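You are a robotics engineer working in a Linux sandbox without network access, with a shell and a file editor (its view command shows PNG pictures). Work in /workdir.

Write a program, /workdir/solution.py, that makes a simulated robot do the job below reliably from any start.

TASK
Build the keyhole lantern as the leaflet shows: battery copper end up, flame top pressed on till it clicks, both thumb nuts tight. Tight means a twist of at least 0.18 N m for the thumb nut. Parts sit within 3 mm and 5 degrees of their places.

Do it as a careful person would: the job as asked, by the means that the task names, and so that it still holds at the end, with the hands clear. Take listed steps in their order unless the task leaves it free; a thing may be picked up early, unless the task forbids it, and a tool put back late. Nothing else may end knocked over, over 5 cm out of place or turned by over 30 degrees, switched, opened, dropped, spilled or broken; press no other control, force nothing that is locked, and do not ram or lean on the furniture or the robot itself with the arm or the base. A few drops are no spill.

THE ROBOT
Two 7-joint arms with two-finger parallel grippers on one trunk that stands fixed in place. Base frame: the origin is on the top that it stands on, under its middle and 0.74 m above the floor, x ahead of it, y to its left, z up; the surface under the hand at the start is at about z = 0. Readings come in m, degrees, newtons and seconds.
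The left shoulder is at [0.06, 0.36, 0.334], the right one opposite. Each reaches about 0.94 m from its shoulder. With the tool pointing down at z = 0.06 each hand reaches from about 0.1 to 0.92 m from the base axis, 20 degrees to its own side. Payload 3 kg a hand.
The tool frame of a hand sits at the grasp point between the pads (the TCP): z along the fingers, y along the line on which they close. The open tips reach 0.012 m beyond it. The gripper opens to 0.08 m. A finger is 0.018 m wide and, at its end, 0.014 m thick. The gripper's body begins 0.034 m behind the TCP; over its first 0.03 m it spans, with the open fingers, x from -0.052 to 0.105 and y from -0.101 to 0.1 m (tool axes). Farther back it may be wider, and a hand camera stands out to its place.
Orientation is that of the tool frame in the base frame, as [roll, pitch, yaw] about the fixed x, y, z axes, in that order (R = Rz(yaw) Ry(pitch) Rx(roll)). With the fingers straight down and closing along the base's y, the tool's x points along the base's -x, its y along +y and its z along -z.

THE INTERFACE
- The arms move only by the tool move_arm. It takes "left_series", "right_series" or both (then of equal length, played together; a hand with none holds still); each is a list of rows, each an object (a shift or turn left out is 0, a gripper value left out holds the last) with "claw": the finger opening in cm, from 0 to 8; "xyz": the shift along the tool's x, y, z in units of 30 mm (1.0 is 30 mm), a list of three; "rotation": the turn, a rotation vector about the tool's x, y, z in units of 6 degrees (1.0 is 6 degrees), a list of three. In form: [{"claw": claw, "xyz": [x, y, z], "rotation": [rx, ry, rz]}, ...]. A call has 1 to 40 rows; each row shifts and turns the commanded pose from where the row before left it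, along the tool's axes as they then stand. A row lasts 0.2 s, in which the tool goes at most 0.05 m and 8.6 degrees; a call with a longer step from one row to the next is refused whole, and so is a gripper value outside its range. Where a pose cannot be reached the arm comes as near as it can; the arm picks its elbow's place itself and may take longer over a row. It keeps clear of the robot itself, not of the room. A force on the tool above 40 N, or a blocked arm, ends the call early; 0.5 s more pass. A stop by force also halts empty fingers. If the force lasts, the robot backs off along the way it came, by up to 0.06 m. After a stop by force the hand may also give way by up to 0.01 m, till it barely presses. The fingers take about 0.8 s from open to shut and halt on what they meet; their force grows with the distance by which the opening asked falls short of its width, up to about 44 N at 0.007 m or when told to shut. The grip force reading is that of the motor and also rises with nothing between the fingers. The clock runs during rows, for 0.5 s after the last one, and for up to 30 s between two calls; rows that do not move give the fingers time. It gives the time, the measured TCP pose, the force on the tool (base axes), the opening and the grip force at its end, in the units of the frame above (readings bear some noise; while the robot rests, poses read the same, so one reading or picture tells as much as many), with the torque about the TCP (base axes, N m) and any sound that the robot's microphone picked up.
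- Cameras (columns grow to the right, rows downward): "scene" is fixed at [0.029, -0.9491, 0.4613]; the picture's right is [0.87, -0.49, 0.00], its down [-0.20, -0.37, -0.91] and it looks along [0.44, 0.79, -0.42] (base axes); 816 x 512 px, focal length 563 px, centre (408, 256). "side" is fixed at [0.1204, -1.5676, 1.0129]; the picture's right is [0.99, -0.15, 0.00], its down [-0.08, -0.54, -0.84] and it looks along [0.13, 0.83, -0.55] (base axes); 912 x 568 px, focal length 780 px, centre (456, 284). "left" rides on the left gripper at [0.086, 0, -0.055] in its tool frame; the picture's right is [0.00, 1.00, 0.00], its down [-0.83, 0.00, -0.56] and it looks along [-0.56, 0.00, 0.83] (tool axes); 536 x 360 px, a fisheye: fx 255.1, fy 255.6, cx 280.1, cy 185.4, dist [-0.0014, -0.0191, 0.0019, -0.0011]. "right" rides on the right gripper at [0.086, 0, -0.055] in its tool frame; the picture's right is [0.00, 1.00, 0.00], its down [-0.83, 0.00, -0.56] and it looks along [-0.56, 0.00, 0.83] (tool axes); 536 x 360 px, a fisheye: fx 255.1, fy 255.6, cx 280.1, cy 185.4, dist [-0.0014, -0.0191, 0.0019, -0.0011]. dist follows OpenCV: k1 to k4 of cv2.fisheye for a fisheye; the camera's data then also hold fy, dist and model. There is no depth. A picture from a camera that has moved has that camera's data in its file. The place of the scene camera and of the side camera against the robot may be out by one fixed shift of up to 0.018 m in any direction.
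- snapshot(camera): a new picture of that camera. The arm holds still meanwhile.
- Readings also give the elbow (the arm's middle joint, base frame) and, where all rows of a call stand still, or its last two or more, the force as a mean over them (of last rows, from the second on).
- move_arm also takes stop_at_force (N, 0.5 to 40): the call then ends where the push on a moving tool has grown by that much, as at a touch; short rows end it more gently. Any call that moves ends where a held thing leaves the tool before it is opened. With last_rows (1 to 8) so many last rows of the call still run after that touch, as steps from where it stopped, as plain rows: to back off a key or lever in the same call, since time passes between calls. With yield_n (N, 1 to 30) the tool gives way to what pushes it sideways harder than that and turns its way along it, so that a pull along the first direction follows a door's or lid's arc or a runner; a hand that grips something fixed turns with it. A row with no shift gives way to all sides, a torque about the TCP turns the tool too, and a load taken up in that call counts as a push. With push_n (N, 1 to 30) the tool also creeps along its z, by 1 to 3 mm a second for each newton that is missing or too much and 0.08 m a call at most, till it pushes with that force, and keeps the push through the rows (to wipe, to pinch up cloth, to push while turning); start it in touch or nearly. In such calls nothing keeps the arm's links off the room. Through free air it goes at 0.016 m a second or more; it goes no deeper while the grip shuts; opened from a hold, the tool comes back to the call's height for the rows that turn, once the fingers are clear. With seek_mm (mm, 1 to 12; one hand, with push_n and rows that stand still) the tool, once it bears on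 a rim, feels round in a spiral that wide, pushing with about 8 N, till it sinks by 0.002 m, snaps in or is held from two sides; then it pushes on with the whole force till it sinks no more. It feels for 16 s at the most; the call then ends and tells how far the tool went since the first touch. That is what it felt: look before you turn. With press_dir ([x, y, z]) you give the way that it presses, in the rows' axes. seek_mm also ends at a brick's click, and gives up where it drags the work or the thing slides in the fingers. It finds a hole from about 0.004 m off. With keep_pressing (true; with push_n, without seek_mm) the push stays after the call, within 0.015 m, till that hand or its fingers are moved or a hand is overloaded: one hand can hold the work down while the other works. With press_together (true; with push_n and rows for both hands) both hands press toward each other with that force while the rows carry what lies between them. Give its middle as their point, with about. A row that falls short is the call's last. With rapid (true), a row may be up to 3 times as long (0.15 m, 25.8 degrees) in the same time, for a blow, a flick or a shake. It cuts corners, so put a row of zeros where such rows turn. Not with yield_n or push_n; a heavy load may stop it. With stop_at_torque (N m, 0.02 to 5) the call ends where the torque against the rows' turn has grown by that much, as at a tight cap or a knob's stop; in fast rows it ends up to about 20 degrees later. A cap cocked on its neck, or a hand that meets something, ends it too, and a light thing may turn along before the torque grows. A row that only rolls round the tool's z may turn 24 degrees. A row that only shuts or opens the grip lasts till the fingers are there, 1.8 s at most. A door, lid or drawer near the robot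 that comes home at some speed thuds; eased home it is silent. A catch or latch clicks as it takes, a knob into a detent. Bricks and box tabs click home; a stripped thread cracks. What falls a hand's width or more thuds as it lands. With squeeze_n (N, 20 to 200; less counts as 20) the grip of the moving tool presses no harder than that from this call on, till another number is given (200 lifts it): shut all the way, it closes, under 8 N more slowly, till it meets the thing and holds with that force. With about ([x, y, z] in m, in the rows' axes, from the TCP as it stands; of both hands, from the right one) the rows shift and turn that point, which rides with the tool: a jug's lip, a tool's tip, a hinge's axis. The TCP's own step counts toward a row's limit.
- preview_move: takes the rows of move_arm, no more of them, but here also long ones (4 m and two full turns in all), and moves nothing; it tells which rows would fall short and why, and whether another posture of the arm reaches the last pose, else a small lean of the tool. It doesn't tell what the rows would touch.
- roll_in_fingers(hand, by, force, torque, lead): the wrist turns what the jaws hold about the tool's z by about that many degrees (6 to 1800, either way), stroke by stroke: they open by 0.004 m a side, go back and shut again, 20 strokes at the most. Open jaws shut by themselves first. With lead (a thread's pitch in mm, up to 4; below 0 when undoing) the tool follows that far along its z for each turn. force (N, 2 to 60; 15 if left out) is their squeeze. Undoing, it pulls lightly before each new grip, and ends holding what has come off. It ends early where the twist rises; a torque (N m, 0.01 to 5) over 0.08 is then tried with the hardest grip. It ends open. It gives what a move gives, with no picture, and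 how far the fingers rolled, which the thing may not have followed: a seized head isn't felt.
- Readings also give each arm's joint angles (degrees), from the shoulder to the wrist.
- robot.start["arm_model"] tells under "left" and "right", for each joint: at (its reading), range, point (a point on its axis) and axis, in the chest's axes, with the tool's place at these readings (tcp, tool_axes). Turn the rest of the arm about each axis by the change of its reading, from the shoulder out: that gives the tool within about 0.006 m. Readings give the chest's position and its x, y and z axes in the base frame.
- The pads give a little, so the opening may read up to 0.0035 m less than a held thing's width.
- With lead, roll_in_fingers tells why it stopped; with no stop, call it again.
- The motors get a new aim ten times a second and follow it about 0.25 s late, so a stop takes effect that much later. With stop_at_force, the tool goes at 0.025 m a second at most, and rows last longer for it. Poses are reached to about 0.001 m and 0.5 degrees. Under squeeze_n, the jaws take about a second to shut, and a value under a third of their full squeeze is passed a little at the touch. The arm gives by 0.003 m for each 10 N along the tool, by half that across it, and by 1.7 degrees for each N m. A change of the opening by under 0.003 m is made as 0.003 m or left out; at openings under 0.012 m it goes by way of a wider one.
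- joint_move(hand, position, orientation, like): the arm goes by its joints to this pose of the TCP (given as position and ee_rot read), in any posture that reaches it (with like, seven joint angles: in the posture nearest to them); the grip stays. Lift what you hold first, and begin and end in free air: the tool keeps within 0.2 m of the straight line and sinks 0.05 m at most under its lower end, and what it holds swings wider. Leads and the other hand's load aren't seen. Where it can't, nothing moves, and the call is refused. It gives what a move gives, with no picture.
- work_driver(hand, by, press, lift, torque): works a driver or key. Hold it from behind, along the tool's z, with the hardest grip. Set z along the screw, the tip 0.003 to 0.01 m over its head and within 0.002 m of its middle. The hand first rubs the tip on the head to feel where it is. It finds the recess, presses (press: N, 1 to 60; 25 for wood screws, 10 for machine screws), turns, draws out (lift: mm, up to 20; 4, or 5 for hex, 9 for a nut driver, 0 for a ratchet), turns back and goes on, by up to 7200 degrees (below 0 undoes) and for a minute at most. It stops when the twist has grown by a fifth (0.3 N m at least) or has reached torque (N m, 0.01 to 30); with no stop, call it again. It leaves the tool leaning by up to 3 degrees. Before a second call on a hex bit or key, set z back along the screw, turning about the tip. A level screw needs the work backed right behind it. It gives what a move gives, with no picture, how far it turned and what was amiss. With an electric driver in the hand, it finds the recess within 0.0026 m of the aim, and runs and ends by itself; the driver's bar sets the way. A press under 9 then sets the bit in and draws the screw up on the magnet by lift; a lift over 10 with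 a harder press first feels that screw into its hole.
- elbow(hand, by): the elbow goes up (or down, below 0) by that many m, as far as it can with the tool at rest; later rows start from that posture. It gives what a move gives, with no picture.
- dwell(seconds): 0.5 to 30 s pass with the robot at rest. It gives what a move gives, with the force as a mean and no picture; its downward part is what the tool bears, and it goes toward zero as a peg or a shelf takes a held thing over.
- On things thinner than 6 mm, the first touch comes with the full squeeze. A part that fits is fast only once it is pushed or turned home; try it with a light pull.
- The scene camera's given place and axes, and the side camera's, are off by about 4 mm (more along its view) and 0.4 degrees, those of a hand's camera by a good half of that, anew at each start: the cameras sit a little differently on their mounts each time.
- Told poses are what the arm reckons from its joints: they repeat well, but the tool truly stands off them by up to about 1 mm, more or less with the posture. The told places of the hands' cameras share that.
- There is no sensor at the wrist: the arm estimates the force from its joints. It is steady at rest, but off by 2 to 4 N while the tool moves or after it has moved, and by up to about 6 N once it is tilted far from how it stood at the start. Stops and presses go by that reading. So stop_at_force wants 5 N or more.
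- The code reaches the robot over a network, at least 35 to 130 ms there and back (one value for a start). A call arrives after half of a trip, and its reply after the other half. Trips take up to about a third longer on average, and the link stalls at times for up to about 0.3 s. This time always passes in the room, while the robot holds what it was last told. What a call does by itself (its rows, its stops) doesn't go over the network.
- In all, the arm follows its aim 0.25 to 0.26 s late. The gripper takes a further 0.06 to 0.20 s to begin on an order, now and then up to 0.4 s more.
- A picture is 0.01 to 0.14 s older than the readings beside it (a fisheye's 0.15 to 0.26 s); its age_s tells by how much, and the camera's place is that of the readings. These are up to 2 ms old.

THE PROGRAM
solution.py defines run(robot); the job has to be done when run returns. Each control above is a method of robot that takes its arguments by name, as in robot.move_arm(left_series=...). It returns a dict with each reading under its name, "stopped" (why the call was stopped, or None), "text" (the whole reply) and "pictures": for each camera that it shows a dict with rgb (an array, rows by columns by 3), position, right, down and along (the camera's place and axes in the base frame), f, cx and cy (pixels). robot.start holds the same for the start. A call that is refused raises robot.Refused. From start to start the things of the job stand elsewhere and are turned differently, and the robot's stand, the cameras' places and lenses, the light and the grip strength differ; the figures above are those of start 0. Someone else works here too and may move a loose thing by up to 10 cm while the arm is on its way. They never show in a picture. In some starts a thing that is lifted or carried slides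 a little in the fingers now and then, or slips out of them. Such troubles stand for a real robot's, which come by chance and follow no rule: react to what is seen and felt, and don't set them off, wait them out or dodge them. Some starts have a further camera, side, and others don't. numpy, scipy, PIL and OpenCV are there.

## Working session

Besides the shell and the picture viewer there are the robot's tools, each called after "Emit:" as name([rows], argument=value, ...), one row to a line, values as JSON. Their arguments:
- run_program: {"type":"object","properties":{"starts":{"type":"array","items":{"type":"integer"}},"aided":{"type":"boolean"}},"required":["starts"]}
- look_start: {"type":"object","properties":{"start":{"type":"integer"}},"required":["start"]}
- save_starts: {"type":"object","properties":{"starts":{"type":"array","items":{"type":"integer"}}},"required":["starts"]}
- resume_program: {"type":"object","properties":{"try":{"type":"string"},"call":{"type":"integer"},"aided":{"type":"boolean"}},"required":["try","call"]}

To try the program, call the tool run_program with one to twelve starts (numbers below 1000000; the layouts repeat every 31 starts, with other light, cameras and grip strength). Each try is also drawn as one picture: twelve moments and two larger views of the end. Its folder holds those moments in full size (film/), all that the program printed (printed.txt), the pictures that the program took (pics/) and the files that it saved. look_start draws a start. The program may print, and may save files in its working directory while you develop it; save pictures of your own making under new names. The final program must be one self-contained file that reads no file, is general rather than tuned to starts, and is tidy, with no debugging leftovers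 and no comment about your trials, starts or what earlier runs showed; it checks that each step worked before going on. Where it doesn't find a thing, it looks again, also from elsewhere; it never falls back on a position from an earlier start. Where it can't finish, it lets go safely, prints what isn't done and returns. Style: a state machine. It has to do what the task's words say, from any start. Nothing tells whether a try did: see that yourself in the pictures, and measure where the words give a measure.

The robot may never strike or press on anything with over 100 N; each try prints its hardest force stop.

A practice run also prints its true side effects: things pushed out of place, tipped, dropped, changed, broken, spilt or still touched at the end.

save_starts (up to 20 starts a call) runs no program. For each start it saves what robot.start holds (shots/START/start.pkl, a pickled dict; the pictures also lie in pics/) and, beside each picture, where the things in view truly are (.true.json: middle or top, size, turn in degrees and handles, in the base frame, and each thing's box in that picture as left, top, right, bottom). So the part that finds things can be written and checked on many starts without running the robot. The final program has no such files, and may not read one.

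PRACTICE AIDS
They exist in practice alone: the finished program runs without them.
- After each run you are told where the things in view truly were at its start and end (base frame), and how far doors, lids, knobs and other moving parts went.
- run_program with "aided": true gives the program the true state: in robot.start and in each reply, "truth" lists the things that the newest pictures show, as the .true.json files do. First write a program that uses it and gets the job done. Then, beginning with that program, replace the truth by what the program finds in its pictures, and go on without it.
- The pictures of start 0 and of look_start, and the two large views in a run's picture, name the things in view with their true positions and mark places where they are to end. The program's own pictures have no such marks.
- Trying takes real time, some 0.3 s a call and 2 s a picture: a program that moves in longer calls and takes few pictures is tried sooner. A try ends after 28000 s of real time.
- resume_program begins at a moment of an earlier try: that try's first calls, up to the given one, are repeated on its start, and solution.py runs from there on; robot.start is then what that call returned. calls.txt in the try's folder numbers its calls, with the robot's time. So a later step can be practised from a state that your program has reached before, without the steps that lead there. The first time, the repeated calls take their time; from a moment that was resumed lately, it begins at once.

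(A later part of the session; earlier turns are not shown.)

Emit:
run_program(starts=[103,104,54,55,56,57,58,60,61,62,63,64])

```text
start 103: the program ran to its end; ended at 1946 s after 1218 calls; force stops 0; side effects: none; picture: runs/049_start103/film.png
truly, at the start (base frame, m): grooved post middle [0.358, 0.447, 0.084], turned -83.0 degrees; lantern panel middle [0.351, 0.306, 0.072], turned -83.0 degrees; grooved post middle [0.438, 0.456, 0.084], turned -83.0 degrees; lantern panel middle [0.393, 0.311, 0.072], turned -83.0 degrees; grooved post middle [0.365, 0.387, 0.084], turned -83.0 degrees; lantern panel middle [0.435, 0.316, 0.072], turned -83.0 degrees; grooved post middle [0.445, 0.396, 0.084], turned -83.0 degrees; lantern panel middle [0.477, 0.32, 0.072], turned -83.0 degrees; candle dish middle [0.034, -0.179, 0.008], turned -1.0 degrees; candle body middle [0.361, -0.435, 0.021], turned 53.0 degrees; battery middle [0.185, -0.044, 0.025], turned 112.0 degrees; amber tube middle [0.388, -0.314, 0.049], turned 28.0 degrees; lantern roof middle [0.434, -0.137, 0.015], turned -86.0 degrees; lantern handle middle [0.453, 0.089, 0.027], turned -65.0 degrees; flame top middle [0.261, -0.082, 0.02], turned 97.0 degrees; thumb nut middle [0.21, -0.321, 0.009], turned -98.0 degrees
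truly, at the end (base frame, m): grooved post middle [0.261, 0.12, 0.08], turned -89.0 degrees; lantern panel middle [0.262, 0.074, 0.086], turned -89.0 degrees; grooved post middle [0.357, 0.027, 0.08], turned 91.0 degrees; lantern panel middle [0.356, 0.075, 0.086], turned -89.0 degrees; grooved post middle [0.263, 0.026, 0.08], turned 1.0 degrees; lantern panel middle [0.309, 0.121, 0.086], turned -179.0 degrees; grooved post middle [0.355, 0.122, 0.08], turned -179.0 degrees; lantern panel middle [0.31, 0.027, 0.086], turned -179.0 degrees; candle dish middle [0.309, 0.074, 0.026], turned 143.0 degrees; candle body middle [0.309, 0.073, 0.043], turned 166.0 degrees; battery middle [0.309, 0.073, 0.051], turned 11.0 degrees; amber tube middle [0.31, 0.074, 0.077], turned 173.0 degrees; lantern roof middle [0.309, 0.074, 0.166], turned 91.0 degrees; lantern handle middle [0.309, 0.074, 0.191], turned -89.0 degrees; flame top middle [0.309, 0.073, 0.084], turned 120.0 degrees; thumb nut middle [0.308, 0.152, 0.18], turned 2.0 degrees
(aiming error added on purpose)
approach: the dish is not where it was
retry: the battery does not go in
retry: the amber tube does not go in
The lantern is built.

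start 104: the program ran to its end; ended at 1595 s after 1015 calls; force stops 0; side effects: none; picture: runs/049_start104/film.png
truly, at the start (base frame, m): grooved post middle [0.461, 0.362, 0.084], turned -102.0 degrees; lantern panel middle [0.41, 0.23, 0.072], turned -102.0 degrees; grooved post middle [0.539, 0.345, 0.084], turned -102.0 degrees; lantern panel middle [0.451, 0.222, 0.072], turned -102.0 degrees; grooved post middle [0.449, 0.303, 0.084], turned -102.0 degrees; lantern panel middle [0.492, 0.213, 0.072], turned -102.0 degrees; grooved post middle [0.527, 0.286, 0.084], turned -102.0 degrees; lantern panel middle [0.533, 0.204, 0.072], turned -102.0 degrees; candle dish middle [0.185, 0.134, 0.008], turned 32.0 degrees; candle body middle [0.467, -0.379, 0.021], turned 120.0 degrees; battery middle [0.12, -0.112, 0.025], turned -43.0 degrees; amber tube middle [0.186, -0.022, 0.049], turned 147.0 degrees; lantern roof middle [0.396, -0.192, 0.015], turned -94.0 degrees; lantern handle middle [0.489, 0.021, 0.027], turned -92.0 degrees; flame top middle [0.243, -0.36, 0.02], turned 24.0 degrees; thumb nut middle [0.381, -0.348, 0.009], turned -9.0 degrees
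truly, at the end (base frame, m): grooved post middle [0.297, 0.09, 0.08], turned -98.0 degrees; lantern panel middle [0.384, 0.031, 0.086], turned -98.0 degrees; grooved post middle [0.39, 0.077, 0.08], turned 172.0 degrees; lantern panel middle [0.291, 0.044, 0.086], turned -98.0 degrees; grooved post middle [0.377, -0.016, 0.08], turned 82.0 degrees; lantern panel middle [0.344, 0.083, 0.086], turned -8.0 degrees; grooved post middle [0.284, -0.003, 0.08], turned -8.0 degrees; lantern panel middle [0.332, -0.009, 0.086], turned -8.0 degrees; candle dish middle [0.338, 0.038, 0.026], turned 93.0 degrees; candle body middle [0.339, 0.038, 0.043], turned -160.0 degrees; battery middle [0.339, 0.038, 0.051], turned -42.0 degrees; amber tube middle [0.339, 0.038, 0.077], turned 131.0 degrees; lantern roof middle [0.337, 0.037, 0.166], turned -98.0 degrees; lantern handle middle [0.337, 0.037, 0.191], turned 82.0 degrees; flame top middle [0.339, 0.038, 0.084], turned -37.0 degrees; thumb nut middle [0.327, -0.04, 0.18], turned -114.0 degrees
(aiming error added on purpose)
retry: the flame top does not go in
The lantern is built.

start 54: the program ran to its end; ended at 1470 s after 853 calls; force stops 0; side effects: none; picture: runs/049_start54/film.png
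truly, at the start (base frame, m): grooved post middle [0.407, 0.308, 0.084], turned -90.0 degrees; lantern panel middle [0.385, 0.169, 0.072], turned -90.0 degrees; grooved post middle [0.487, 0.308, 0.084], turned -90.0 degrees; lantern panel middle [0.427, 0.169, 0.072], turned -90.0 degrees; grooved post middle [0.407, 0.248, 0.084], turned -90.0 degrees; lantern panel middle [0.469, 0.169, 0.072], turned -90.0 degrees; grooved post middle [0.487, 0.248, 0.084], turned -90.0 degrees; lantern panel middle [0.511, 0.169, 0.072], turned -90.0 degrees; candle dish middle [0.132, -0.06, 0.008], turned -179.0 degrees; candle body middle [0.327, -0.362, 0.021], turned 133.0 degrees; battery middle [0.272, -0.219, 0.025], turned -38.0 degrees; amber tube middle [0.275, -0.471, 0.049], turned -146.0 degrees; lantern roof middle [0.453, -0.241, 0.015], turned -94.0 degrees; lantern handle middle [0.475, -0.007, 0.027], turned -120.0 degrees; flame top middle [0.209, -0.155, 0.02], turned -173.0 degrees; thumb nut middle [0.349, -0.273, 0.009], turned 177.0 degrees
truly, at the end (base frame, m): grooved post middle [0.379, -0.061, 0.08], turned 87.0 degrees; lantern panel middle [0.381, -0.015, 0.086], turned -94.0 degrees; grooved post middle [0.384, 0.032, 0.08], turned 177.0 degrees; lantern panel middle [0.399, 0.16, 0.085], turned -90.0 degrees; grooved post middle [0.291, 0.038, 0.08], turned -93.0 degrees; lantern panel middle [0.337, 0.036, 0.086], turned -3.0 degrees; grooved post middle [0.285, -0.056, 0.08], turned -4.0 degrees; lantern panel middle [0.288, -0.009, 0.086], turned -94.0 degrees; candle dish middle [0.336, -0.011, 0.026], turned 124.0 degrees; candle body middle [0.335, -0.011, 0.043], turned 58.0 degrees; battery middle [0.335, -0.011, 0.051], turned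 84.0 degrees; amber tube middle [0.335, -0.012, 0.077], turned 166.0 degrees; lantern roof middle [0.453, -0.241, 0.015], turned -94.0 degrees; lantern handle middle [0.361, 0.48, 0.027], turned 22.0 degrees; flame top middle [0.335, -0.011, 0.084], turned -82.0 degrees; thumb nut middle [0.349, -0.273, 0.009], turned 177.0 degrees
grasp: stopped in row 4 (right hand): the held thing left the tool; the commanded pose is now the measured one
choose: no way found to bring the panel 4
choose: no way found to bring the panel 4
choose: no way found to bring the panel 4
grasp: the fingers did not close on the panel
grasp: the fingers did not close on the panel
grasp: the fingers did not close on the panel
grasp: the fingers did not close on the panel
Not done: panel 4, roof, handle, thumb nut 1, thumb nut 2

start 55: the program ran to its end; ended at 1269 s after 785 calls; force stops 0; side effects: none; picture: runs/049_start55/film.png
truly, at the start (base frame, m): grooved post middle [0.46, 0.501, 0.084], turned -101.0 degrees; lantern panel middle [0.411, 0.369, 0.072], turned -101.0 degrees; grooved post middle [0.539, 0.486, 0.084], turned -101.0 degrees; lantern panel middle [0.452, 0.361, 0.072], turned -101.0 degrees; grooved post middle [0.449, 0.443, 0.084], turned -101.0 degrees; lantern panel middle [0.493, 0.353, 0.072], turned -101.0 degrees; grooved post middle [0.527, 0.427, 0.084], turned -101.0 degrees; lantern panel middle [0.535, 0.345, 0.072], turned -101.0 degrees; candle dish middle [0.37, -0.056, 0.008], turned 24.0 degrees; candle body middle [0.187, 0.223, 0.021], turned 63.0 degrees; battery middle [0.3, 0.044, 0.025], turned 37.0 degrees; amber tube middle [0.2, 0.147, 0.049], turned -125.0 degrees; lantern roof middle [0.497, -0.189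, 0.015], turned -101.0 degrees; lantern handle middle [0.48, 0.15, 0.027], turned -121.0 degrees; flame top middle [0.252, -0.186, 0.02], turned 17.0 degrees; thumb nut middle [0.092, 0.179, 0.009], turned -41.0 degrees
truly, at the end (base frame, m): grooved post middle [0.307, 0.232, 0.08], turned -101.0 degrees; lantern panel middle [0.389, 0.168, 0.086], turned -101.0 degrees; grooved post middle [0.38, 0.121, 0.08], turned 79.0 degrees; lantern panel middle [0.353, 0.223, 0.086], turned 168.0 degrees; grooved post middle [0.399, 0.213, 0.08], turned 169.0 degrees; lantern panel middle [0.298, 0.186, 0.086], turned -101.0 degrees; grooved post middle [0.288, 0.14, 0.08], turned -11.0 degrees; lantern panel middle [0.334, 0.13, 0.086], turned 168.0 degrees; candle dish middle [0.344, 0.176, 0.026], turned 68.0 degrees; candle body middle [0.344, 0.176, 0.043], turned 174.0 degrees; battery middle [0.344, 0.176, 0.051], turned 164.0 degrees; amber tube middle [0.345, 0.176, 0.077], turned -8.0 degrees; lantern roof middle [0.344, 0.176, 0.166], turned 79.0 degrees; lantern handle middle [0.344, 0.176, 0.191], turned -101.0 degrees; flame top middle [0.344, 0.176, 0.084], turned -22.0 degrees; thumb nut middle [0.328, 0.1, 0.18], turned -113.0 degrees
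The lantern is built.

start 56: the program ran to its end; ended at 1442 s after 899 calls; force stops 0; side effects: none; picture: runs/049_start56/film.png
truly, at the start (base frame, m): grooved post middle [0.34, 0.318, 0.084], turned -77.0 degrees; lantern panel middle [0.35, 0.178, 0.072], turned -77.0 degrees; grooved post middle [0.418, 0.337, 0.084], turned -77.0 degrees; lantern panel middle [0.39, 0.187, 0.072], turned -77.0 degrees; grooved post middle [0.354, 0.26, 0.084], turned -77.0 degrees; lantern panel middle [0.431, 0.197, 0.072], turned -77.0 degrees; grooved post middle [0.432, 0.278, 0.084], turned -77.0 degrees; lantern panel middle [0.472, 0.207, 0.072], turned -77.0 degrees; candle dish middle [0.136, -0.222, 0.008], turned 47.0 degrees; candle body middle [0.254, -0.215, 0.021], turned 161.0 degrees; battery middle [0.53, -0.239, 0.025], turned 95.0 degrees; amber tube middle [0.191, -0.391, 0.049], turned 79.0 degrees; lantern roof middle [0.472, -0.393, 0.015], turned -67.0 degrees; lantern handle middle [0.464, 0.015, 0.027], turned -70.0 degrees; flame top middle [0.361, -0.21, 0.02], turned -121.0 degrees; thumb nut middle [0.494, -0.112, 0.009], turned 128.0 degrees
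truly, at the end (base frame, m): grooved post middle [0.293, -0.107, 0.08], turned 9.0 degrees; lantern panel middle [0.379, -0.046, 0.086], turned -81.0 degrees; grooved post middle [0.386, -0.093, 0.08], turned 99.0 degrees; lantern panel middle [0.326, -0.007, 0.086], turned 8.0 degrees; grooved post middle [0.279, -0.014, 0.08], turned -81.0 degrees; lantern panel middle [0.286, -0.06, 0.086], turned -81.0 degrees; grooved post middle [0.372, 0.0, 0.08], turned -172.0 degrees; lantern panel middle [0.34, -0.1, 0.086], turned -171.0 degrees; candle dish middle [0.333, -0.054, 0.026], turned -57.0 degrees; candle body middle [0.333, -0.053, 0.043], turned -152.0 degrees; battery middle [0.333, -0.053, 0.051], turned 109.0 degrees; amber tube middle [0.334, -0.053, 0.077], turned 21.0 degrees; lantern roof middle [0.333, -0.054, 0.166], turned -81.0 degrees; lantern handle middle [0.333, -0.053, 0.191], turned -82.0 degrees; flame top middle [0.333, -0.053, 0.084], turned -132.0 degrees; thumb nut middle [0.321, 0.023, 0.18], turned -116.0 degrees
approach: the flame top is not where it was
The lantern is built.

start 57: the program ran to its end; ended at 1187 s after 747 calls; force stops 0; side effects: none; picture: runs/049_start57/film.png
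truly, at the start (base frame, m): grooved post middle [0.361, 0.37, 0.084], turned -83.0 degrees; lantern panel middle [0.356, 0.229, 0.072], turned -83.0 degrees; grooved post middle [0.44, 0.38, 0.084], turned -83.0 degrees; lantern panel middle [0.398, 0.235, 0.072], turned -83.0 degrees; grooved post middle [0.369, 0.311, 0.084], turned -83.0 degrees; lantern panel middle [0.439, 0.24, 0.072], turned -83.0 degrees; grooved post middle [0.448, 0.321, 0.084], turned -83.0 degrees; lantern panel middle [0.481, 0.245, 0.072], turned -83.0 degrees; candle dish middle [0.259, -0.146, 0.008], turned -63.0 degrees; candle body middle [0.197, 0.008, 0.021], turned 7.0 degrees; battery middle [0.318, -0.425, 0.025], turned 57.0 degrees; amber tube middle [0.124, -0.172, 0.049], turned 25.0 degrees; lantern roof middle [0.432, -0.192, 0.015], turned -6.0 degrees; lantern handle middle [0.462, 0.037, 0.027], turned -95.0 degrees; flame top middle [0.39, -0.369, 0.02], turned 74.0 degrees; thumb nut middle [0.24, -0.235, 0.009], turned -31.0 degrees
truly, at the end (base frame, m): grooved post middle [0.269, 0.056, 0.08], turned -84.0 degrees; lantern panel middle [0.367, 0.02, 0.086], turned -84.0 degrees; grooved post middle [0.362, 0.066, 0.08], turned -174.0 degrees; lantern panel middle [0.315, 0.061, 0.086], turned 7.0 degrees; grooved post middle [0.279, -0.038, 0.08], turned 6.0 degrees; lantern panel middle [0.274, 0.009, 0.086], turned -84.0 degrees; grooved post middle [0.372, -0.027, 0.08], turned 97.0 degrees; lantern panel middle [0.326, -0.032, 0.086], turned -173.0 degrees; candle dish middle [0.321, 0.015, 0.026], turned -71.0 degrees; candle body middle [0.322, 0.016, 0.043], turned 29.0 degrees; battery middle [0.321, 0.016, 0.051], turned 139.0 degrees;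 amber tube middle [0.322, 0.016, 0.077], turned 46.0 degrees; lantern roof middle [0.32, 0.015, 0.166], turned 96.0 degrees; lantern handle middle [0.321, 0.014, 0.191], turned -84.0 degrees; flame top middle [0.322, 0.016, 0.084], turned 73.0 degrees; thumb nut middle [0.312, 0.092, 0.18], turned -57.0 degrees
The lantern is built.

start 58: the program ran to its end; ended at 1793 s after 1054 calls; force stops 0; side effects: none; picture: runs/049_start58/film.png
truly, at the start (base frame, m): grooved post middle [0.49, 0.486, 0.084], turned -105.0 degrees; lantern panel middle [0.433, 0.358, 0.072], turned -105.0 degrees; grooved post middle [0.568, 0.466, 0.084], turned -105.0 degrees; lantern panel middle [0.473, 0.347, 0.072], turned -105.0 degrees; grooved post middle [0.475, 0.428, 0.084], turned -105.0 degrees; lantern panel middle [0.514, 0.336, 0.072], turned -105.0 degrees; grooved post middle [0.552, 0.408, 0.084], turned -105.0 degrees; lantern panel middle [0.555, 0.326, 0.072], turned -105.0 degrees; candle dish middle [0.289, 0.006, 0.008], turned -1.0 degrees; candle body middle [0.294, -0.128, 0.021], turned 155.0 degrees; battery middle [0.295, -0.194, 0.025], turned -132.0 degrees; amber tube middle [0.191, 0.089, 0.049], turned 127.0 degrees; lantern roof middle [0.412, -0.114, 0.015], turned -99.0 degrees; lantern handle middle [0.495, 0.11, 0.027], turned -106.0 degrees; flame top middle [0.101, -0.031, 0.02], turned 87.0 degrees; thumb nut middle [0.232, -0.103, 0.009], turned -70.0 degrees
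truly, at the end (base frame, m): grooved post middle [0.287, 0.108, 0.08], turned -11.0 degrees; lantern panel middle [0.387, 0.136, 0.086], turned 79.0 degrees; grooved post middle [0.379, 0.09, 0.08], turned 79.0 degrees; lantern panel middle [0.35, 0.191, 0.086], turned 169.0 degrees; grooved post middle [0.304, 0.2, 0.08], turned -100.0 degrees; lantern panel middle [0.295, 0.154, 0.086], turned 79.0 degrees; grooved post middle [0.397, 0.182, 0.08], turned 169.0 degrees; lantern panel middle [0.333, 0.099, 0.086], turned 169.0 degrees; candle dish middle [0.342, 0.145, 0.026], turned -49.0 degrees; candle body middle [0.342, 0.146, 0.043], turned -177.0 degrees; battery middle [0.342, 0.146, 0.051], turned 92.0 degrees; amber tube middle [0.342, 0.146, 0.077], turned 26.0 degrees; lantern roof middle [0.343, 0.145, 0.166], turned 80.0 degrees; lantern handle middle [0.342, 0.145, 0.191], turned -100.0 degrees; flame top middle [0.342, 0.146, 0.084], turned -59.0 degrees; thumb nut middle [0.327, 0.068, 0.18], turned -132.0 degrees
grasp: stopped in row 5 (left hand): the held thing left the tool; the commanded pose is now the measured one
approach: the candle body is not where it was
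grasp: stopped in row 4 (left hand): the held thing left the tool; the commanded pose is now the measured one
grasp: stopped in row 4 (left hand): the held thing left the tool; the commanded pose is now the measured one
carry: stopped (right hand): the held thing left the tool; the commanded pose is now the measured one
The lantern is built.

start 60: the program ran to its end; ended at 1335 s after 806 calls; force stops 0; side effects: none; picture: runs/049_start60/film.png
truly, at the start (base frame, m): grooved post middle [0.446, 0.457, 0.084], turned -104.0 degrees; lantern panel middle [0.39, 0.327, 0.072], turned -104.0 degrees; grooved post middle [0.524, 0.437, 0.084], turned -104.0 degrees; lantern panel middle [0.431, 0.317, 0.072], turned -104.0 degrees; grooved post middle [0.432, 0.398, 0.084], turned -104.0 degrees; lantern panel middle [0.472, 0.307, 0.072], turned -104.0 degrees; grooved post middle [0.509, 0.379, 0.084], turned -104.0 degrees; lantern panel middle [0.512, 0.297, 0.072], turned -104.0 degrees; candle dish middle [0.11, -0.106, 0.008], turned 114.0 degrees; candle body middle [0.02, -0.231, 0.021], turned -63.0 degrees; battery middle [0.361, -0.344, 0.025], turned 158.0 degrees; amber tube middle [0.165, 0.095, 0.049], turned 17.0 degrees; lantern roof middle [0.4, -0.166, 0.015], turned -99.0 degrees; lantern handle middle [0.28, -0.148, 0.027], turned 74.0 degrees; flame top middle [0.396, -0.425, 0.02], turned 154.0 degrees; thumb nut middle [0.181, 0.0, 0.009], turned 128.0 degrees
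truly, at the end (base frame, m): grooved post middle [0.344, 0.021, 0.08], turned 81.0 degrees; lantern panel middle [0.351, 0.068, 0.086], turned -99.0 degrees; grooved post middle [0.266, 0.128, 0.08], turned -99.0 degrees; lantern panel middle [0.313, 0.121, 0.086], turned -9.0 degrees; grooved post middle [0.358, 0.113, 0.08], turned 171.0 degrees; lantern panel middle [0.259, 0.082, 0.086], turned -99.0 degrees; grooved post middle [0.251, 0.035, 0.08], turned -9.0 degrees; lantern panel middle [0.298, 0.028, 0.086], turned 171.0 degrees; candle dish middle [0.306, 0.075, 0.026], turned -179.0 degrees; candle body middle [0.306, 0.075, 0.043], turned 18.0 degrees; amber tube middle [0.306, 0.076, 0.077], turned 31.0 degrees; lantern roof middle [0.305, 0.074, 0.166], turned -99.0 degrees; lantern handle middle [0.305, 0.074, 0.191], turned 81.0 degrees; thumb nut middle [0.292, -0.003, 0.18], turned -120.0 degrees; thumb nut middle [0.317, 0.151, 0.18], turned -59.0 degrees; drilled block middle [0.286, -0.941, 0.011], turned -99.0 degrees
The lantern is built.

start 61: the program ran to its end; ended at 1276 s after 758 calls; force stops 0; side effects: none; picture: runs/049_start61/film.png
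truly, at the start (base frame, m): grooved post middle [0.362, 0.366, 0.084], turned -85.0 degrees; lantern panel middle [0.351, 0.226, 0.072], turned -85.0 degrees; grooved post middle [0.442, 0.373, 0.084], turned -85.0 degrees; lantern panel middle [0.392, 0.229, 0.072], turned -85.0 degrees; grooved post middle [0.367, 0.306, 0.084], turned -85.0 degrees; lantern panel middle [0.434, 0.233, 0.072], turned -85.0 degrees; grooved post middle [0.447, 0.313, 0.084], turned -85.0 degrees; lantern panel middle [0.476, 0.236, 0.072], turned -85.0 degrees; candle dish middle [0.318, -0.163, 0.008], turned -178.0 degrees; candle body middle [0.479, -0.354, 0.021], turned 34.0 degrees; battery middle [0.165, 0.007, 0.025], turned -139.0 degrees; amber tube middle [0.292, -0.392, 0.049], turned -169.0 degrees; lantern roof middle [0.454, -0.172, 0.015], turned -87.0 degrees; lantern handle middle [0.476, 0.064, 0.027], turned -71.0 degrees; flame top middle [0.156, -0.196, 0.02], turned -154.0 degrees; thumb nut middle [0.372, -0.336, 0.009], turned -172.0 degrees
truly, at the end (base frame, m): grooved post middle [0.278, -0.022, 0.08], turned 7.0 degrees; lantern panel middle [0.366, 0.035, 0.086], turned -83.0 degrees; grooved post middle [0.361, 0.082, 0.08], turned -174.0 degrees; lantern panel middle [0.314, 0.077, 0.086], turned 7.0 degrees; grooved post middle [0.267, 0.071, 0.08], turned -83.0 degrees; lantern panel middle [0.273, 0.024, 0.086], turned -83.0 degrees; grooved post middle [0.372, -0.011, 0.08], turned 97.0 degrees; lantern panel middle [0.326, -0.017, 0.086], turned 7.0 degrees; candle dish middle [0.32, 0.031, 0.026], turned -67.0 degrees; candle body middle [0.32, 0.031, 0.043], turned 153.0 degrees; battery middle [0.32, 0.031, 0.051], turned -96.0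 degrees; amber tube middle [0.32, 0.031, 0.077], turned 100.0 degrees; lantern roof middle [0.319, 0.03, 0.166], turned -83.0 degrees; lantern handle middle [0.32, 0.03, 0.191], turned 96.0 degrees; flame top middle [0.32, 0.031, 0.084], turned -154.0 degrees; thumb nut middle [0.328, -0.047, 0.18], turned 99.0 degrees
The lantern is built.

start 62: the program ran to its end; ended at 1416 s after 866 calls; force stops 0; side effects: none; picture: runs/049_start62/film.png
truly, at the start (base frame, m): grooved post middle [0.291, 0.251, 0.084], turned -77.0 degrees; lantern panel middle [0.299, 0.111, 0.072], turned -77.0 degrees; grooved post middle [0.369, 0.269, 0.084], turned -77.0 degrees; lantern panel middle [0.34, 0.12, 0.072], turned -77.0 degrees; grooved post middle [0.304, 0.193, 0.084], turned -77.0 degrees; lantern panel middle [0.381, 0.129, 0.072], turned -77.0 degrees; grooved post middle [0.382, 0.211, 0.084], turned -77.0 degrees; lantern panel middle [0.422, 0.139, 0.072], turned -77.0 degrees; candle dish middle [0.185, -0.334, 0.008], turned 38.0 degrees; candle body middle [0.404, -0.492, 0.021], turned 165.0 degrees; battery middle [0.25, -0.306, 0.025], turned -126.0 degrees; amber tube middle [0.498, -0.497, 0.049], turned -173.0 degrees; lantern roof middle [0.45, -0.313, 0.015], turned -115.0 degrees; lantern handle middle [0.416, -0.04, 0.027], turned -77.0 degrees; flame top middle [0.179, -0.09, 0.02], turned 36.0 degrees; thumb nut middle [0.477, -0.043, 0.009], turned -126.0 degrees
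truly, at the end (base frame, m): grooved post middle [0.245, -0.049, 0.08], turned -76.0 degrees; lantern panel middle [0.257, -0.094, 0.086], turned -75.0 degrees; grooved post middle [0.36, -0.117, 0.08], turned 104.0 degrees; lantern panel middle [0.349, -0.071, 0.086], turned -75.0 degrees; grooved post middle [0.269, -0.14, 0.08], turned 15.0 degrees; lantern panel middle [0.315, -0.128, 0.086], turned -166.0 degrees; grooved post middle [0.336, -0.026, 0.08], turned -165.0 degrees; lantern panel middle [0.291, -0.038, 0.086], turned -166.0 degrees; candle dish middle [0.304, -0.084, 0.026], turned 118.0 degrees; candle body middle [0.304, -0.084, 0.043], turned -15.0 degrees; battery middle [0.303, -0.084, 0.051], turned -51.0 degrees; amber tube middle [0.304, -0.083, 0.077], turned -165.0 degrees; lantern roof middle [0.303, -0.083, 0.166], turned -76.0 degrees; lantern handle middle [0.303, -0.082, 0.191], turned -76.0 degrees; flame top middle [0.304, -0.084, 0.084], turned -2.0 degrees; thumb nut middle [0.283, -0.008, 0.18], turned -96.0 degrees
grasp: stopped in row 6 (right hand): the held thing left the tool; the commanded pose is now the measured one
The lantern is built.

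start 63: the program ran to its end; ended at 1473 s after 885 calls; force stops 0; side effects: none; picture: runs/049_start63/film.png
truly, at the start (base frame, m): grooved post middle [0.444, 0.402, 0.084], turned -102.0 degrees; lantern panel middle [0.391, 0.271, 0.072], turned -102.0 degrees; grooved post middle [0.522, 0.385, 0.084], turned -102.0 degrees; lantern panel middle [0.432, 0.262, 0.072], turned -102.0 degrees; grooved post middle [0.431, 0.344, 0.084], turned -102.0 degrees; lantern panel middle [0.473, 0.253, 0.072], turned -102.0 degrees; grooved post middle [0.509, 0.326, 0.084], turned -102.0 degrees; lantern panel middle [0.514, 0.244, 0.072], turned -102.0 degrees; candle dish middle [0.146, 0.088, 0.008], turned -22.0 degrees; candle body middle [0.247, -0.312, 0.021], turned -162.0 degrees; battery middle [0.079, -0.095, 0.025], turned 30.0 degrees; amber tube middle [0.258, -0.129, 0.049], turned 125.0 degrees; lantern roof middle [0.392, -0.169, 0.015], turned -95.0 degrees; lantern handle middle [0.477, 0.08, 0.027], turned -108.0 degrees; flame top middle [0.183, -0.102, 0.02], turned 56.0 degrees; thumb nut middle [0.079, -0.048, 0.009], turned 159.0 degrees
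truly, at the end (base frame, m): grooved post middle [0.273, 0.131, 0.08], turned -100.0 degrees; lantern panel middle [0.357, 0.069, 0.086], turned -100.0 degrees; grooved post middle [0.256, 0.039, 0.08], turned -10.0 degrees; lantern panel middle [0.265, 0.085, 0.086], turned -100.0 degrees; grooved post middle [0.349, 0.022, 0.08], turned 80.0 degrees; lantern panel middle [0.32, 0.123, 0.086], turned -10.0 degrees; grooved post middle [0.365, 0.115, 0.08], turned 170.0 degrees; lantern panel middle [0.303, 0.03, 0.086], turned 170.0 degrees; candle dish middle [0.311, 0.076, 0.026], turned 126.0 degrees; candle body middle [0.312, 0.076, 0.043], turned 158.0 degrees; battery middle [0.312, 0.076, 0.051], turned 117.0 degrees; amber tube middle [0.312, 0.076, 0.077], turned 122.0 degrees; lantern roof middle [0.311, 0.077, 0.166], turned -100.0 degrees; lantern handle middle [0.311, 0.077, 0.191], turned -100.0 degrees; flame top middle [0.312, 0.076, 0.084], turned 142.0 degrees; thumb nut middle [0.324, 0.154, 0.18], turned 0.0 degrees
approach: the flame top is not where it was
The lantern is built.

start 64: the program ran to its end; ended at 1392 s after 886 calls; force stops 1, the hardest at 40 N; side effects: none; picture: runs/049_start64/film.png
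truly, at the start (base frame, m): grooved post middle [0.32, 0.472, 0.084], turned -77.0 degrees; lantern panel middle [0.328, 0.331, 0.072], turned -77.0 degrees; grooved post middle [0.398, 0.489, 0.084], turned -77.0 degrees; lantern panel middle [0.369, 0.34, 0.072], turned -77.0 degrees; grooved post middle [0.333, 0.413, 0.084], turned -77.0 degrees; lantern panel middle [0.41, 0.35, 0.072], turned -77.0 degrees; grooved post middle [0.411, 0.431, 0.084], turned -77.0 degrees; lantern panel middle [0.451, 0.359, 0.072], turned -77.0 degrees; candle dish middle [0.185, 0.107, 0.008], turned -82.0 degrees; candle body middle [0.404, -0.269, 0.021], turned 47.0 degrees; battery middle [0.222, -0.124, 0.025], turned 168.0 degrees; amber tube middle [0.111, -0.143, 0.049], turned -103.0 degrees; lantern roof middle [0.439, -0.083, 0.015], turned -68.0 degrees; lantern handle middle [0.406, 0.134, 0.027], turned -87.0 degrees; flame top middle [0.501, -0.267, 0.02], turned 172.0 degrees; thumb nut middle [0.207, -0.036, 0.009], turned 1.0 degrees
truly, at the end (base frame, m): grooved post middle [0.259, 0.091, 0.08], turned 8.0 degrees; lantern panel middle [0.306, 0.098, 0.086], turned 8.0 degrees; grooved post middle [0.352, 0.105, 0.08], turned 99.0 degrees; lantern panel middle [0.292, 0.192, 0.086], turned 8.0 degrees; grooved post middle [0.245, 0.185, 0.08], turned -82.0 degrees; lantern panel middle [0.345, 0.153, 0.086], turned -81.0 degrees; grooved post middle [0.338, 0.198, 0.08], turned -171.0 degrees; lantern panel middle [0.252, 0.139, 0.086], turned 98.0 degrees; candle dish middle [0.299, 0.146, 0.026], turned 39.0 degrees; candle body middle [0.299, 0.146, 0.043], turned 32.0 degrees; battery middle [0.299, 0.146, 0.051], turned 123.0 degrees; amber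 tube middle [0.3, 0.146, 0.077], turned 169.0 degrees; lantern roof middle [0.298, 0.145, 0.166], turned -82.0 degrees; lantern handle middle [0.298, 0.145, 0.191], turned -82.0 degrees; flame top middle [0.299, 0.146, 0.084], turned 158.0 degrees; thumb nut middle [0.31, 0.068, 0.18], turned -97.0 degrees
carry: stopped (left hand): the held thing left the tool; the commanded pose is now the measured one
grasp: stopped in row 5 (right hand): the held thing left the tool; the commanded pose is now the measured one
The lantern is built.
```

```bash
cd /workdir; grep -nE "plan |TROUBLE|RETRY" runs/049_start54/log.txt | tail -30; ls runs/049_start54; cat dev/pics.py
```

```text
50:[42 60s] plan dish right (132.6,-60.1,17.0) yaw -75.0 lean 180.0 7.6
77:[71 126s] plan candle body right (327.6,-361.9,34.1) yaw 7.5 lean 165.0 4.8
105:[100 178s] plan battery left (272.1,-219.2,46.2) yaw 0.0 lean 180.0 2.2
133:[134 234s] plan flame top left (209.2,-155.5,15.4) yaw 30.0 lean 180.0 1.1
163:[164 277s] plan amber tube right (274.9,-471.9,86.8) yaw -30.0 lean 157.5 2.6
187:[190 321s] RETRY amber tube
199:[200 333s] plan post 1 left (407.4,308.2,142.0) yaw 0.0 lean 180.0 0.9
225:[227 377s] RETRY post
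237:[237 390s] plan handle left (475.1,-7.1,49.4) yaw 60.1 lean 172.5 1.7
260:[263 432s] plan post 2 left (487.3,308.5,142.0) yaw 89.8 lean 180.0 0.6
287:[292 469s] plan post 3 right (407.5,248.2,142.0) yaw 0.2 lean 180.0 0.5
315:[325 517s] plan post 4 right (487.3,248.5,142.0) yaw -90.0 lean 180.0 0.6
342:[354 556s] plan panel 1 right (384.8,169.1,124.1) yaw -89.9 lean 180.0 1.2
369:[383 596s] plan panel 2 right (426.8,169.4,124.1) yaw -89.9 lean 180.0 2.2
380:[396 612s] TROUBLE stopped in row 4 (right hand): the held thing left the tool; the commanded pose is now the measured one
423:[451 722s] plan panel 2 right (468.7,169.3,123.8) yaw -90.0 lean 180.0 2.3
451:[484 773s] plan panel 3 left (510.6,169.6,124.0) yaw 90.3 lean 180.0 1.5
479:[516 822s] TROUBLE no way found to bring the panel 4
530:[582 944s] TROUBLE no way found to bring the panel 4
574:[641 1066s] TROUBLE no way found to bring the panel 4
598:[678 1117s] plan panel 4 right (385.0,160.7,124.2) yaw -86.5 lean 178.5 1.9
611:[690 1143s] TROUBLE the fingers did not close on the panel
647:[729 1200s] plan panel 4 left (381.2,158.6,125.1) yaw 93.1 lean 174.0 1.9
661:[744 1254s] TROUBLE the fingers did not close on the panel
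696:[782 1304s] plan panel 4 left (379.9,146.5,126.1) yaw 91.9 lean 160.5 1.9
710:[798 1360s] TROUBLE the fingers did not close on the panel
745:[834 1408s] plan panel 4 left (380.8,149.1,125.8) yaw 94.2 lean 160.5 1.9
759:[849 1460s] TROUBLE the fingers did not close on the panel
calls.txt
film
film.png
log.txt
looks.pkl
pics
printed.txt
solution.py
states.pkl
exec(open('/workdir/dev/looks.py').read())
recs=pickle.load(open(f'{sys.argv[1]}/looks.pkl','rb'))
fs=glob.glob(sys.argv[1]+'/pics/*t.png'); pos=np.array([json.load(open(f.replace('.png','.json')))['position'] for f in fs])
ims=[]
for c in map(int,sys.argv[2:]):
    r=min(recs,key=lambda r:abs(r['call']-c)); f=fs[np.abs(pos-r['told'][:3,3]).sum(1).argmin()]
    im=np.clip(cv2.imread(f)*1.3,0,255).astype(np.uint8); cv2.putText(im,f"{r['call']} {r['state']}",(4,16),0,0.6,(0,255,255)); ims.append(im)
if len(ims)%2: ims.append(ims[0]*0)
cv2.imwrite('/tmp/o.png',np.vstack([np.hstack(ims[i:i+2]) for i in range(0,len(ims),2)]))
```

View /workdir/runs/049_start54/film.png

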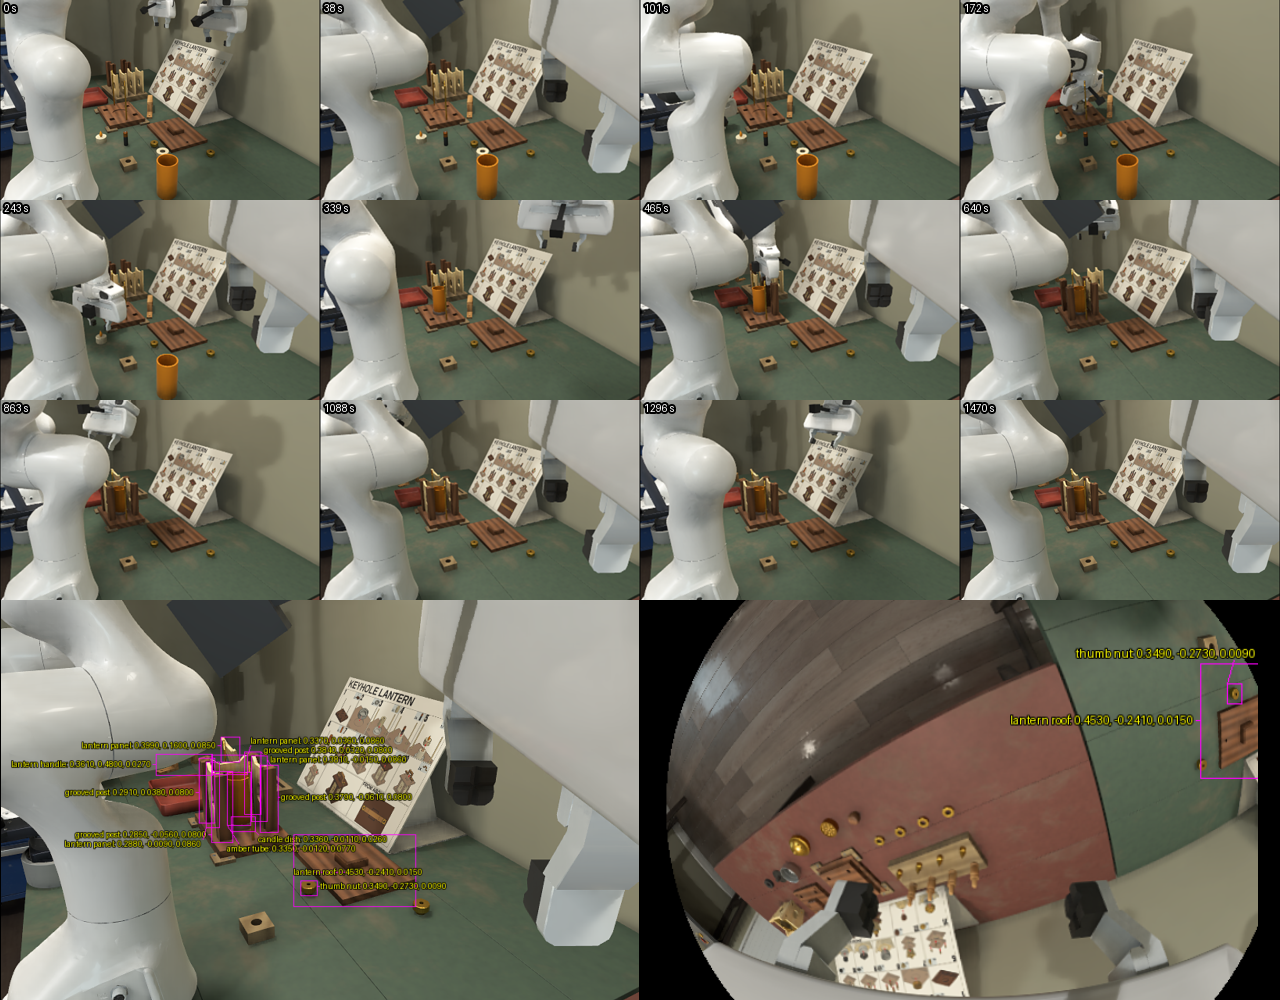

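```bash
cd /workdir && sed -n 369,424p runs/049_start54/log.txt | cut -c1-260; echo ......; sed -n 479,770p runs/049_start54/log.txt | cut -c1-230 | grep -v "mounts\|lookouts" | head -150
```

```text
[383 596s] plan panel 2 right (426.8,169.4,124.1) yaw -89.9 lean 180.0 2.2
[383 596s] APPROACH panel
[384 598s]    route 1 0.8
[389 604s]    expected (426.8,169.4,8.1) yaw 90.1 lean 0.0
[389 604s]    located [ 0.56  0.38 -0.06 -0.01  0.    0.12] 0.71 
[389 604s] GRASP panel
[393 608s]    expected (426.4,169.9,8.0) yaw 90.2 lean 0.0
[393 608s]    located [ 0.09 -0.16 -0.28 -0.01  0.   -0.06] 0.7 
[395 610s]    width 0.007 25.0 [1.9 0.7 1.5]
[395 610s]    gripped [ 0.03 -0.31 -0.02  0.22  0.21 -0.16] 
[396 612s]    stopped: stopped in row 4 (right hand): the held thing left the tool; the commanded pose is now the measured one
[396 612s] TROUBLE stopped in row 4 (right hand): the held thing left the tool; the commanded pose is now the measured one
[396 612s] RECOVER panel
[398 614s] SURVEY 
[398 614s]    route 5 1.8
[401 622s] lookouts [ True  True  True  True  True]
[402 623s]    route 1 0.9
[405 627s]    route 1 0.8
[408 630s]    route 1 1.0
[411 635s]    route 1 0.9
[414 638s]    route 1 1.0
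[417 642s]    route 1 1.3
[419 648s] lookouts [ True  True  True  True  True]
[420 650s]    route 1 0.9
[423 653s]    route 1 0.8
[426 656s]    route 1 1.0
[429 660s]    route 1 0.9
[432 663s]    route 1 1.0
[435 667s] merits [('rack', np.float64(0.8)), ('panel', np.float64(0.65)), ('panel', np.float64(0.65)), ('roof', np.float64(0.78)), ('tray', np.float64(0.81)), ('block', np.float64(0.88)), ('thumb nut', np.float64(0.83)), ('thumb nut', np.float64(0.81)), ('han
[435 667s] search panel 0.4 None
[435 667s] search panel 0.4 None
[435 667s] search panel 0.4 None
[435 667s] search panel 0.4 None
[435 667s] search panel 0.4 None
[435 667s] stock [('base', '(335.0,-11.8,-0.1) yaw 86.5 lean 0.0'), ('dish', '(335.9,-11.0,18.1) yaw 49.0 lean 0.0'), ('candle body', '(335.7,-11.7,22.1) yaw 116.5 lean 0.2'), ('battery', '(335.6,-11.8,25.9) yaw -56.0 lean 0.0'), ('flame top', '(335.4,-11.1,63
[435 667s] mounts [array([-1.36,  1.04, -0.31,  0.02,  0.07, -0.04]), array([ 1.34, -1.87, -5.16, -0.06,  0.13,  0.12])]
[435 667s] CHOOSE 
[435 667s] INSPECT 
[435 667s]    route 1 1.2
[440 702s]    leaning 0.13 0.14 (384.5,167.0,8.7) yaw -90.0 lean 0.0
[440 702s]    leaning 0.13 0.17 (384.0,169.0,8.7) yaw -87.5 lean 5.8
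[440 702s]    inspected 0.13 (384.1,168.5,8.7) yaw -88.9 lean 0.0 
[441 704s] CHOOSE panel
[441 704s] INSPECT panel
[441 704s]    route 1 1.5
[444 712s]    route 1 1.2
[450 720s]    leaning 0.25 0.25 (497.9,180.1,26.3) yaw 91.0 lean 0.0
[450 720s]    leaning 0.25 0.22 (497.9,178.6,26.3) yaw 92.8 lean 0.9
[450 720s]    inspected 0.25 (498.1,179.7,26.2) yaw 91.5 lean 0.0 
[451 722s] CHOOSE panel
[451 722s] INSPECT panel
[451 722s] CHOOSE 
[451 722s] INSPECT 
[451 722s] CHOOSE 
[451 722s] plan panel 2 right (468.7,169.3,123.8) yaw -90.0 lean 180.0 2.3
[451 722s] APPROACH panel
......
[516 822s] TROUBLE no way found to bring the panel 4
[516 822s] RECOVER 
[516 822s] SURVEY 
[517 824s]    route 1 1.1
[521 829s]    route 1 0.8
[524 832s]    route 1 1.0
[527 836s]    route 1 0.9
[530 839s]    route 1 1.0
[533 843s]    route 1 1.3
[536 850s]    route 1 0.9
[539 853s]    route 1 0.8
[542 856s]    route 1 1.0
[545 861s]    route 1 0.9
[548 864s]    route 1 1.0
[551 868s] merits [('rack', np.float64(0.83)), ('roof', np.float64(0.77)), ('tray', np.float64(0.83)), ('block', np.float64(0.88)), ('thumb nut', np.float64(0.81)), ('thumb nut', np.float64(0.79)), ('handle', np.float64(0.71))]
[551 868s] search panel 0.4 None
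[551 868s] search panel 0.4 None
[551 868s] search panel 0.4 None
[551 868s] search panel 0.4 None
[551 868s] search panel 0.4 None
[551 868s] stock [('base', '(335.0,-11.8,-0.1) yaw 86.5 lean 0.0'), ('dish', '(335.9,-11.0,18.1) yaw 49.0 lean 0.0'), ('candle body', '(335.7,-11.7,22.1) yaw 116.5 lean 0.2'), ('battery', '(335.6,-11.8,25.9) yaw -56.0 lean 0.0'), 
[551 868s] CHOOSE 
[551 868s] INSPECT 
[551 868s]    route 1 1.4
[553 903s]    route 1 1.2
[559 911s]    leaning 0.09 0.13 (388.4,173.9,8.2) yaw -88.1 lean 0.0
[559 911s]    leaning 0.09 0.11 (383.7,169.7,8.0) yaw -87.0 lean 1.9
[559 911s]    inspected 0.09 (382.5,167.8,8.4) yaw -86.7 lean 0.0 
[560 912s] CHOOSE panel
[560 912s] INSPECT panel
[560 912s]    route 1 1.2
[562 918s]    route 1 1.7
[569 929s]    leaning 0.16 0.2 (416.7,233.6,53.9) yaw -175.1 lean 101.0
[569 929s]    leaning 0.16 0.23 (419.5,239.2,53.8) yaw -178.0 lean 105.7
[569 929s]    inspected 0.16 (419.8,235.6,53.9) yaw -176.9 lean 101.0 
[570 931s] CHOOSE panel
[570 931s] INSPECT panel
[570 931s]    route 1 0.7
[575 935s]    leaning 0.22 0.24 (424.9,114.3,29.5) yaw 0.3 lean 79.0
[575 935s]    leaning 0.22 0.24 (423.2,113.9,29.4) yaw 0.6 lean 83.4
[575 935s]    inspected 0.22 (426.0,114.8,29.4) yaw 2.7 lean 79.0 
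[576 937s] CHOOSE panel
[576 937s] INSPECT panel
[576 937s]    route 1 0.8
[581 942s]    leaning 0.22 0.3 (460.2,233.5,53.8) yaw -175.7 lean 101.0
[581 942s]    leaning 0.22 0.27 (455.5,233.9,53.7) yaw -172.3 lean 102.2
[581 942s]    inspected 0.22 (456.7,233.0,53.8) yaw -174.3 lean 101.0 
[582 944s] CHOOSE panel
[582 944s] TROUBLE no way found to bring the panel 4
[582 944s] RECOVER 
[582 944s] SURVEY 
[582 944s]    route 1 2.5
[586 953s]    route 1 1.0
[589 956s]    route 1 0.9
[592 959s]    route 1 1.1
[596 965s]    route 1 0.9
[599 969s]    route 1 1.0
[602 972s]    route 1 2.9
[605 979s]    route 1 1.0
[608 983s]    route 1 0.9
[611 986s]    route 1 1.2
[615 992s]    route 1 1.0
[618 996s]    route 1 1.0
[621 1000s] merits [('rack', np.float64(0.83)), ('roof', np.float64(0.74)), ('tray', np.float64(0.84)), ('block', np.float64(0.9)), ('thumb nut', np.float64(0.77)), ('thumb nut', np.float64(0.72)), ('handle', np.float64(0.73))]
[621 1000s] search panel 0.4 None
[621 1000s] search panel 0.4 None
[621 1000s] search panel 0.4 None
[621 1000s] search panel 0.4 None
[621 1000s] search panel 0.4 None
[621 1000s] stock [('base', '(335.0,-11.8,-0.1) yaw 86.5 lean 0.0'), ('dish', '(335.9,-11.0,18.1) yaw 49.0 lean 0.0'), ('candle body', '(335.7,-11.7,22.1) yaw 116.5 lean 0.2'), ('battery', '(335.6,-11.8,25.9) yaw -56.0 lean 0.0'),
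[621 1000s] CHOOSE 
[621 1000s] INSPECT 
[621 1000s] CHOOSE 
[621 1000s] INSPECT 
[621 1000s]    route 5 1.9
[624 1037s]    route 1 1.2
[630 1045s]    leaning 0.06 0.12 (376.7,163.0,8.4) yaw -83.3 lean 2.0
[630 1045s]    leaning 0.06 0.11 (382.9,166.9,8.7) yaw -84.8 lean 7.2
[630 1045s]    inspected 0.06 (383.8,168.2,8.4) yaw -84.8 lean 2.0 
[631 1047s] CHOOSE panel
[631 1047s] INSPECT panel
[631 1047s] CHOOSE 
[631 1047s] INSPECT 
[631 1047s]    route 1 1.2
[633 1053s]    route 1 1.7
[640 1064s]    leaning 0.17 0.19 (421.3,226.7,54.2) yaw -178.8 lean 101.0
[640 1064s]    leaning 0.17 0.19 (422.5,231.8,54.1) yaw -177.1 lean 103.1
[640 1064s]    inspected 0.17 (420.5,229.3,54.2) yaw -177.5 lean 101.0 
[641 1066s] CHOOSE panel
[641 1066s] TROUBLE no way found to bring the panel 4
[641 1066s] RECOVER 
[641 1066s] SURVEY 
[641 1066s]    route 1 1.7
[645 1074s]    route 1 0.9
[648 1078s]    route 1 0.8
[651 1081s]    route 1 1.0
[654 1086s]    route 1 0.9
[657 1089s]    route 1 1.0
[660 1093s]    route 1 1.3
[663 1099s]    route 1 0.9
[666 1102s]    route 1 0.8
[669 1105s]    route 1 1.0
[672 1110s]    route 1 0.9
[675 1113s]    route 1 1.0
[678 1117s] merits [('rack', np.float64(0.85)), ('roof', np.float64(0.76)), ('tray', np.float64(0.82)), ('block', np.float64(0.91)), ('thumb nut', np.float64(0.8)), ('thumb nut', np.float64(0.79)), ('handle', np.float64(0.7))]
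[678 1117s] search panel 0.4 (384.3,172.4,8.6) yaw -86.9 lean 6.0
[678 1117s] search panel 0.4 (384.3,172.4,8.6) yaw -86.9 lean 6.0
[678 1117s] search panel 0.4 (384.3,172.4,8.6) yaw -86.9 lean 6.0
[678 1117s] stock [('base', '(335.0,-11.8,-0.1) yaw 86.5 lean 0.0'), ('dish', '(335.9,-11.0,18.1) yaw 49.0 lean 0.0'), ('candle body', '(335.7,-11.7,22.1) yaw 116.5 lean 0.2'), ('battery', '(335.6,-11.8,25.9) yaw -56.0 lean 0.0'),
[678 1117s] CHOOSE 
[678 1117s] plan panel 4 right (385.0,160.7,124.2) yaw -86.5 lean 178.5 1.9
[678 1117s] APPROACH panel
[679 1129s]    route 1 0.9
[684 1135s]    expected (384.3,172.9,8.6) yaw 93.5 lean 6.0
[684 1135s]    leaning 0.3 0.31 (384.0,172.8,8.6) yaw 93.2 lean 6.0
[684 1135s]    leaning 0.3 0.37 (382.0,172.2,8.1) yaw 93.4 lean 2.7
[684 1135s]    located [ 0.77  0.59 -0.13  0.02  0.    0.21] 0.3 
[684 1135s] GRASP panel
[688 1140s]    expected (383.7,173.6,8.6) yaw 93.7 lean 6.0
[688 1140s]    leaning 0.3 0.3 (383.4,173.5,8.6) yaw 93.9 lean 6.0
[688 1140s]    leaning 0.3 0.36 (381.4,173.3,8.6) yaw 94.0 lean 4.0
[688 1140s]    located [-0.16  0.26  0.11  0.01  0.    0.1 ] 0.3 
[690 1143s]    width 0.0148 24.9 [6.  0.2 3.5]
[690 1143s] TROUBLE the fingers did not close on the panel
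[690 1143s] RECOVER panel
[692 1147s] SURVEY 
[692 1147s]    route 1 2.3
[696 1157s]    route 1 0.9
[699 1160s]    route 1 0.8
[702 1163s]    route 1 1.0
[705 1167s]    route 1 0.9
[708 1170s]    route 1 1.0
[711 1174s]    route 1 1.3
[714 1182s]    route 1 0.9
[717 1185s]    route 1 0.8
[720 1188s]    route 1 1.0
[723 1193s]    route 1 0.9
[726 1196s]    route 1 1.0
[729 1200s]    leaning 0.28 0.3 (379.9,176.5,8.6) yaw 94.1 lean 6.0
[729 1200s]    leaning 0.28 0.31 (383.5,172.4,7.4) yaw 94.3 lean 6.0
[729 1200s] merits [('rack', np.float64(0.84)), ('roof', np.float64(0.78)), ('tray', np.float64(0.82)), ('block', np.float64(0.87)), ('thumb nut', np.float64(0.82)), ('thumb nut', np.float64(0.77)), ('handle', np.float64(0.7)), ('
[729 1200s] search panel 0.4 None
[729 1200s] search panel 0.4 None
[729 1200s] search panel 0.4 None
[729 1200s] search panel 0.4 None
[729 1200s] search panel 0.4 None
[729 1200s] stock [('base', '(335.0,-11.8,-0.1) yaw 86.5 lean 0.0'), ('dish', '(335.9,-11.0,18.1) yaw 49.0 lean 0.0'), ('candle body', '(335.7,-11.7,22.1) yaw 116.5 lean 0.2'), ('battery', '(335.6,-11.8,25.9) yaw -56.0 lean 0.0'),
[729 1200s] CHOOSE 
[729 1200s] INSPECT 
[729 1200s] CHOOSE 
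```

```bash
cd /workdir && python3 dev/pics.py runs/049_start54 392 456 683 688 738 742
```

```text
(no output)
```

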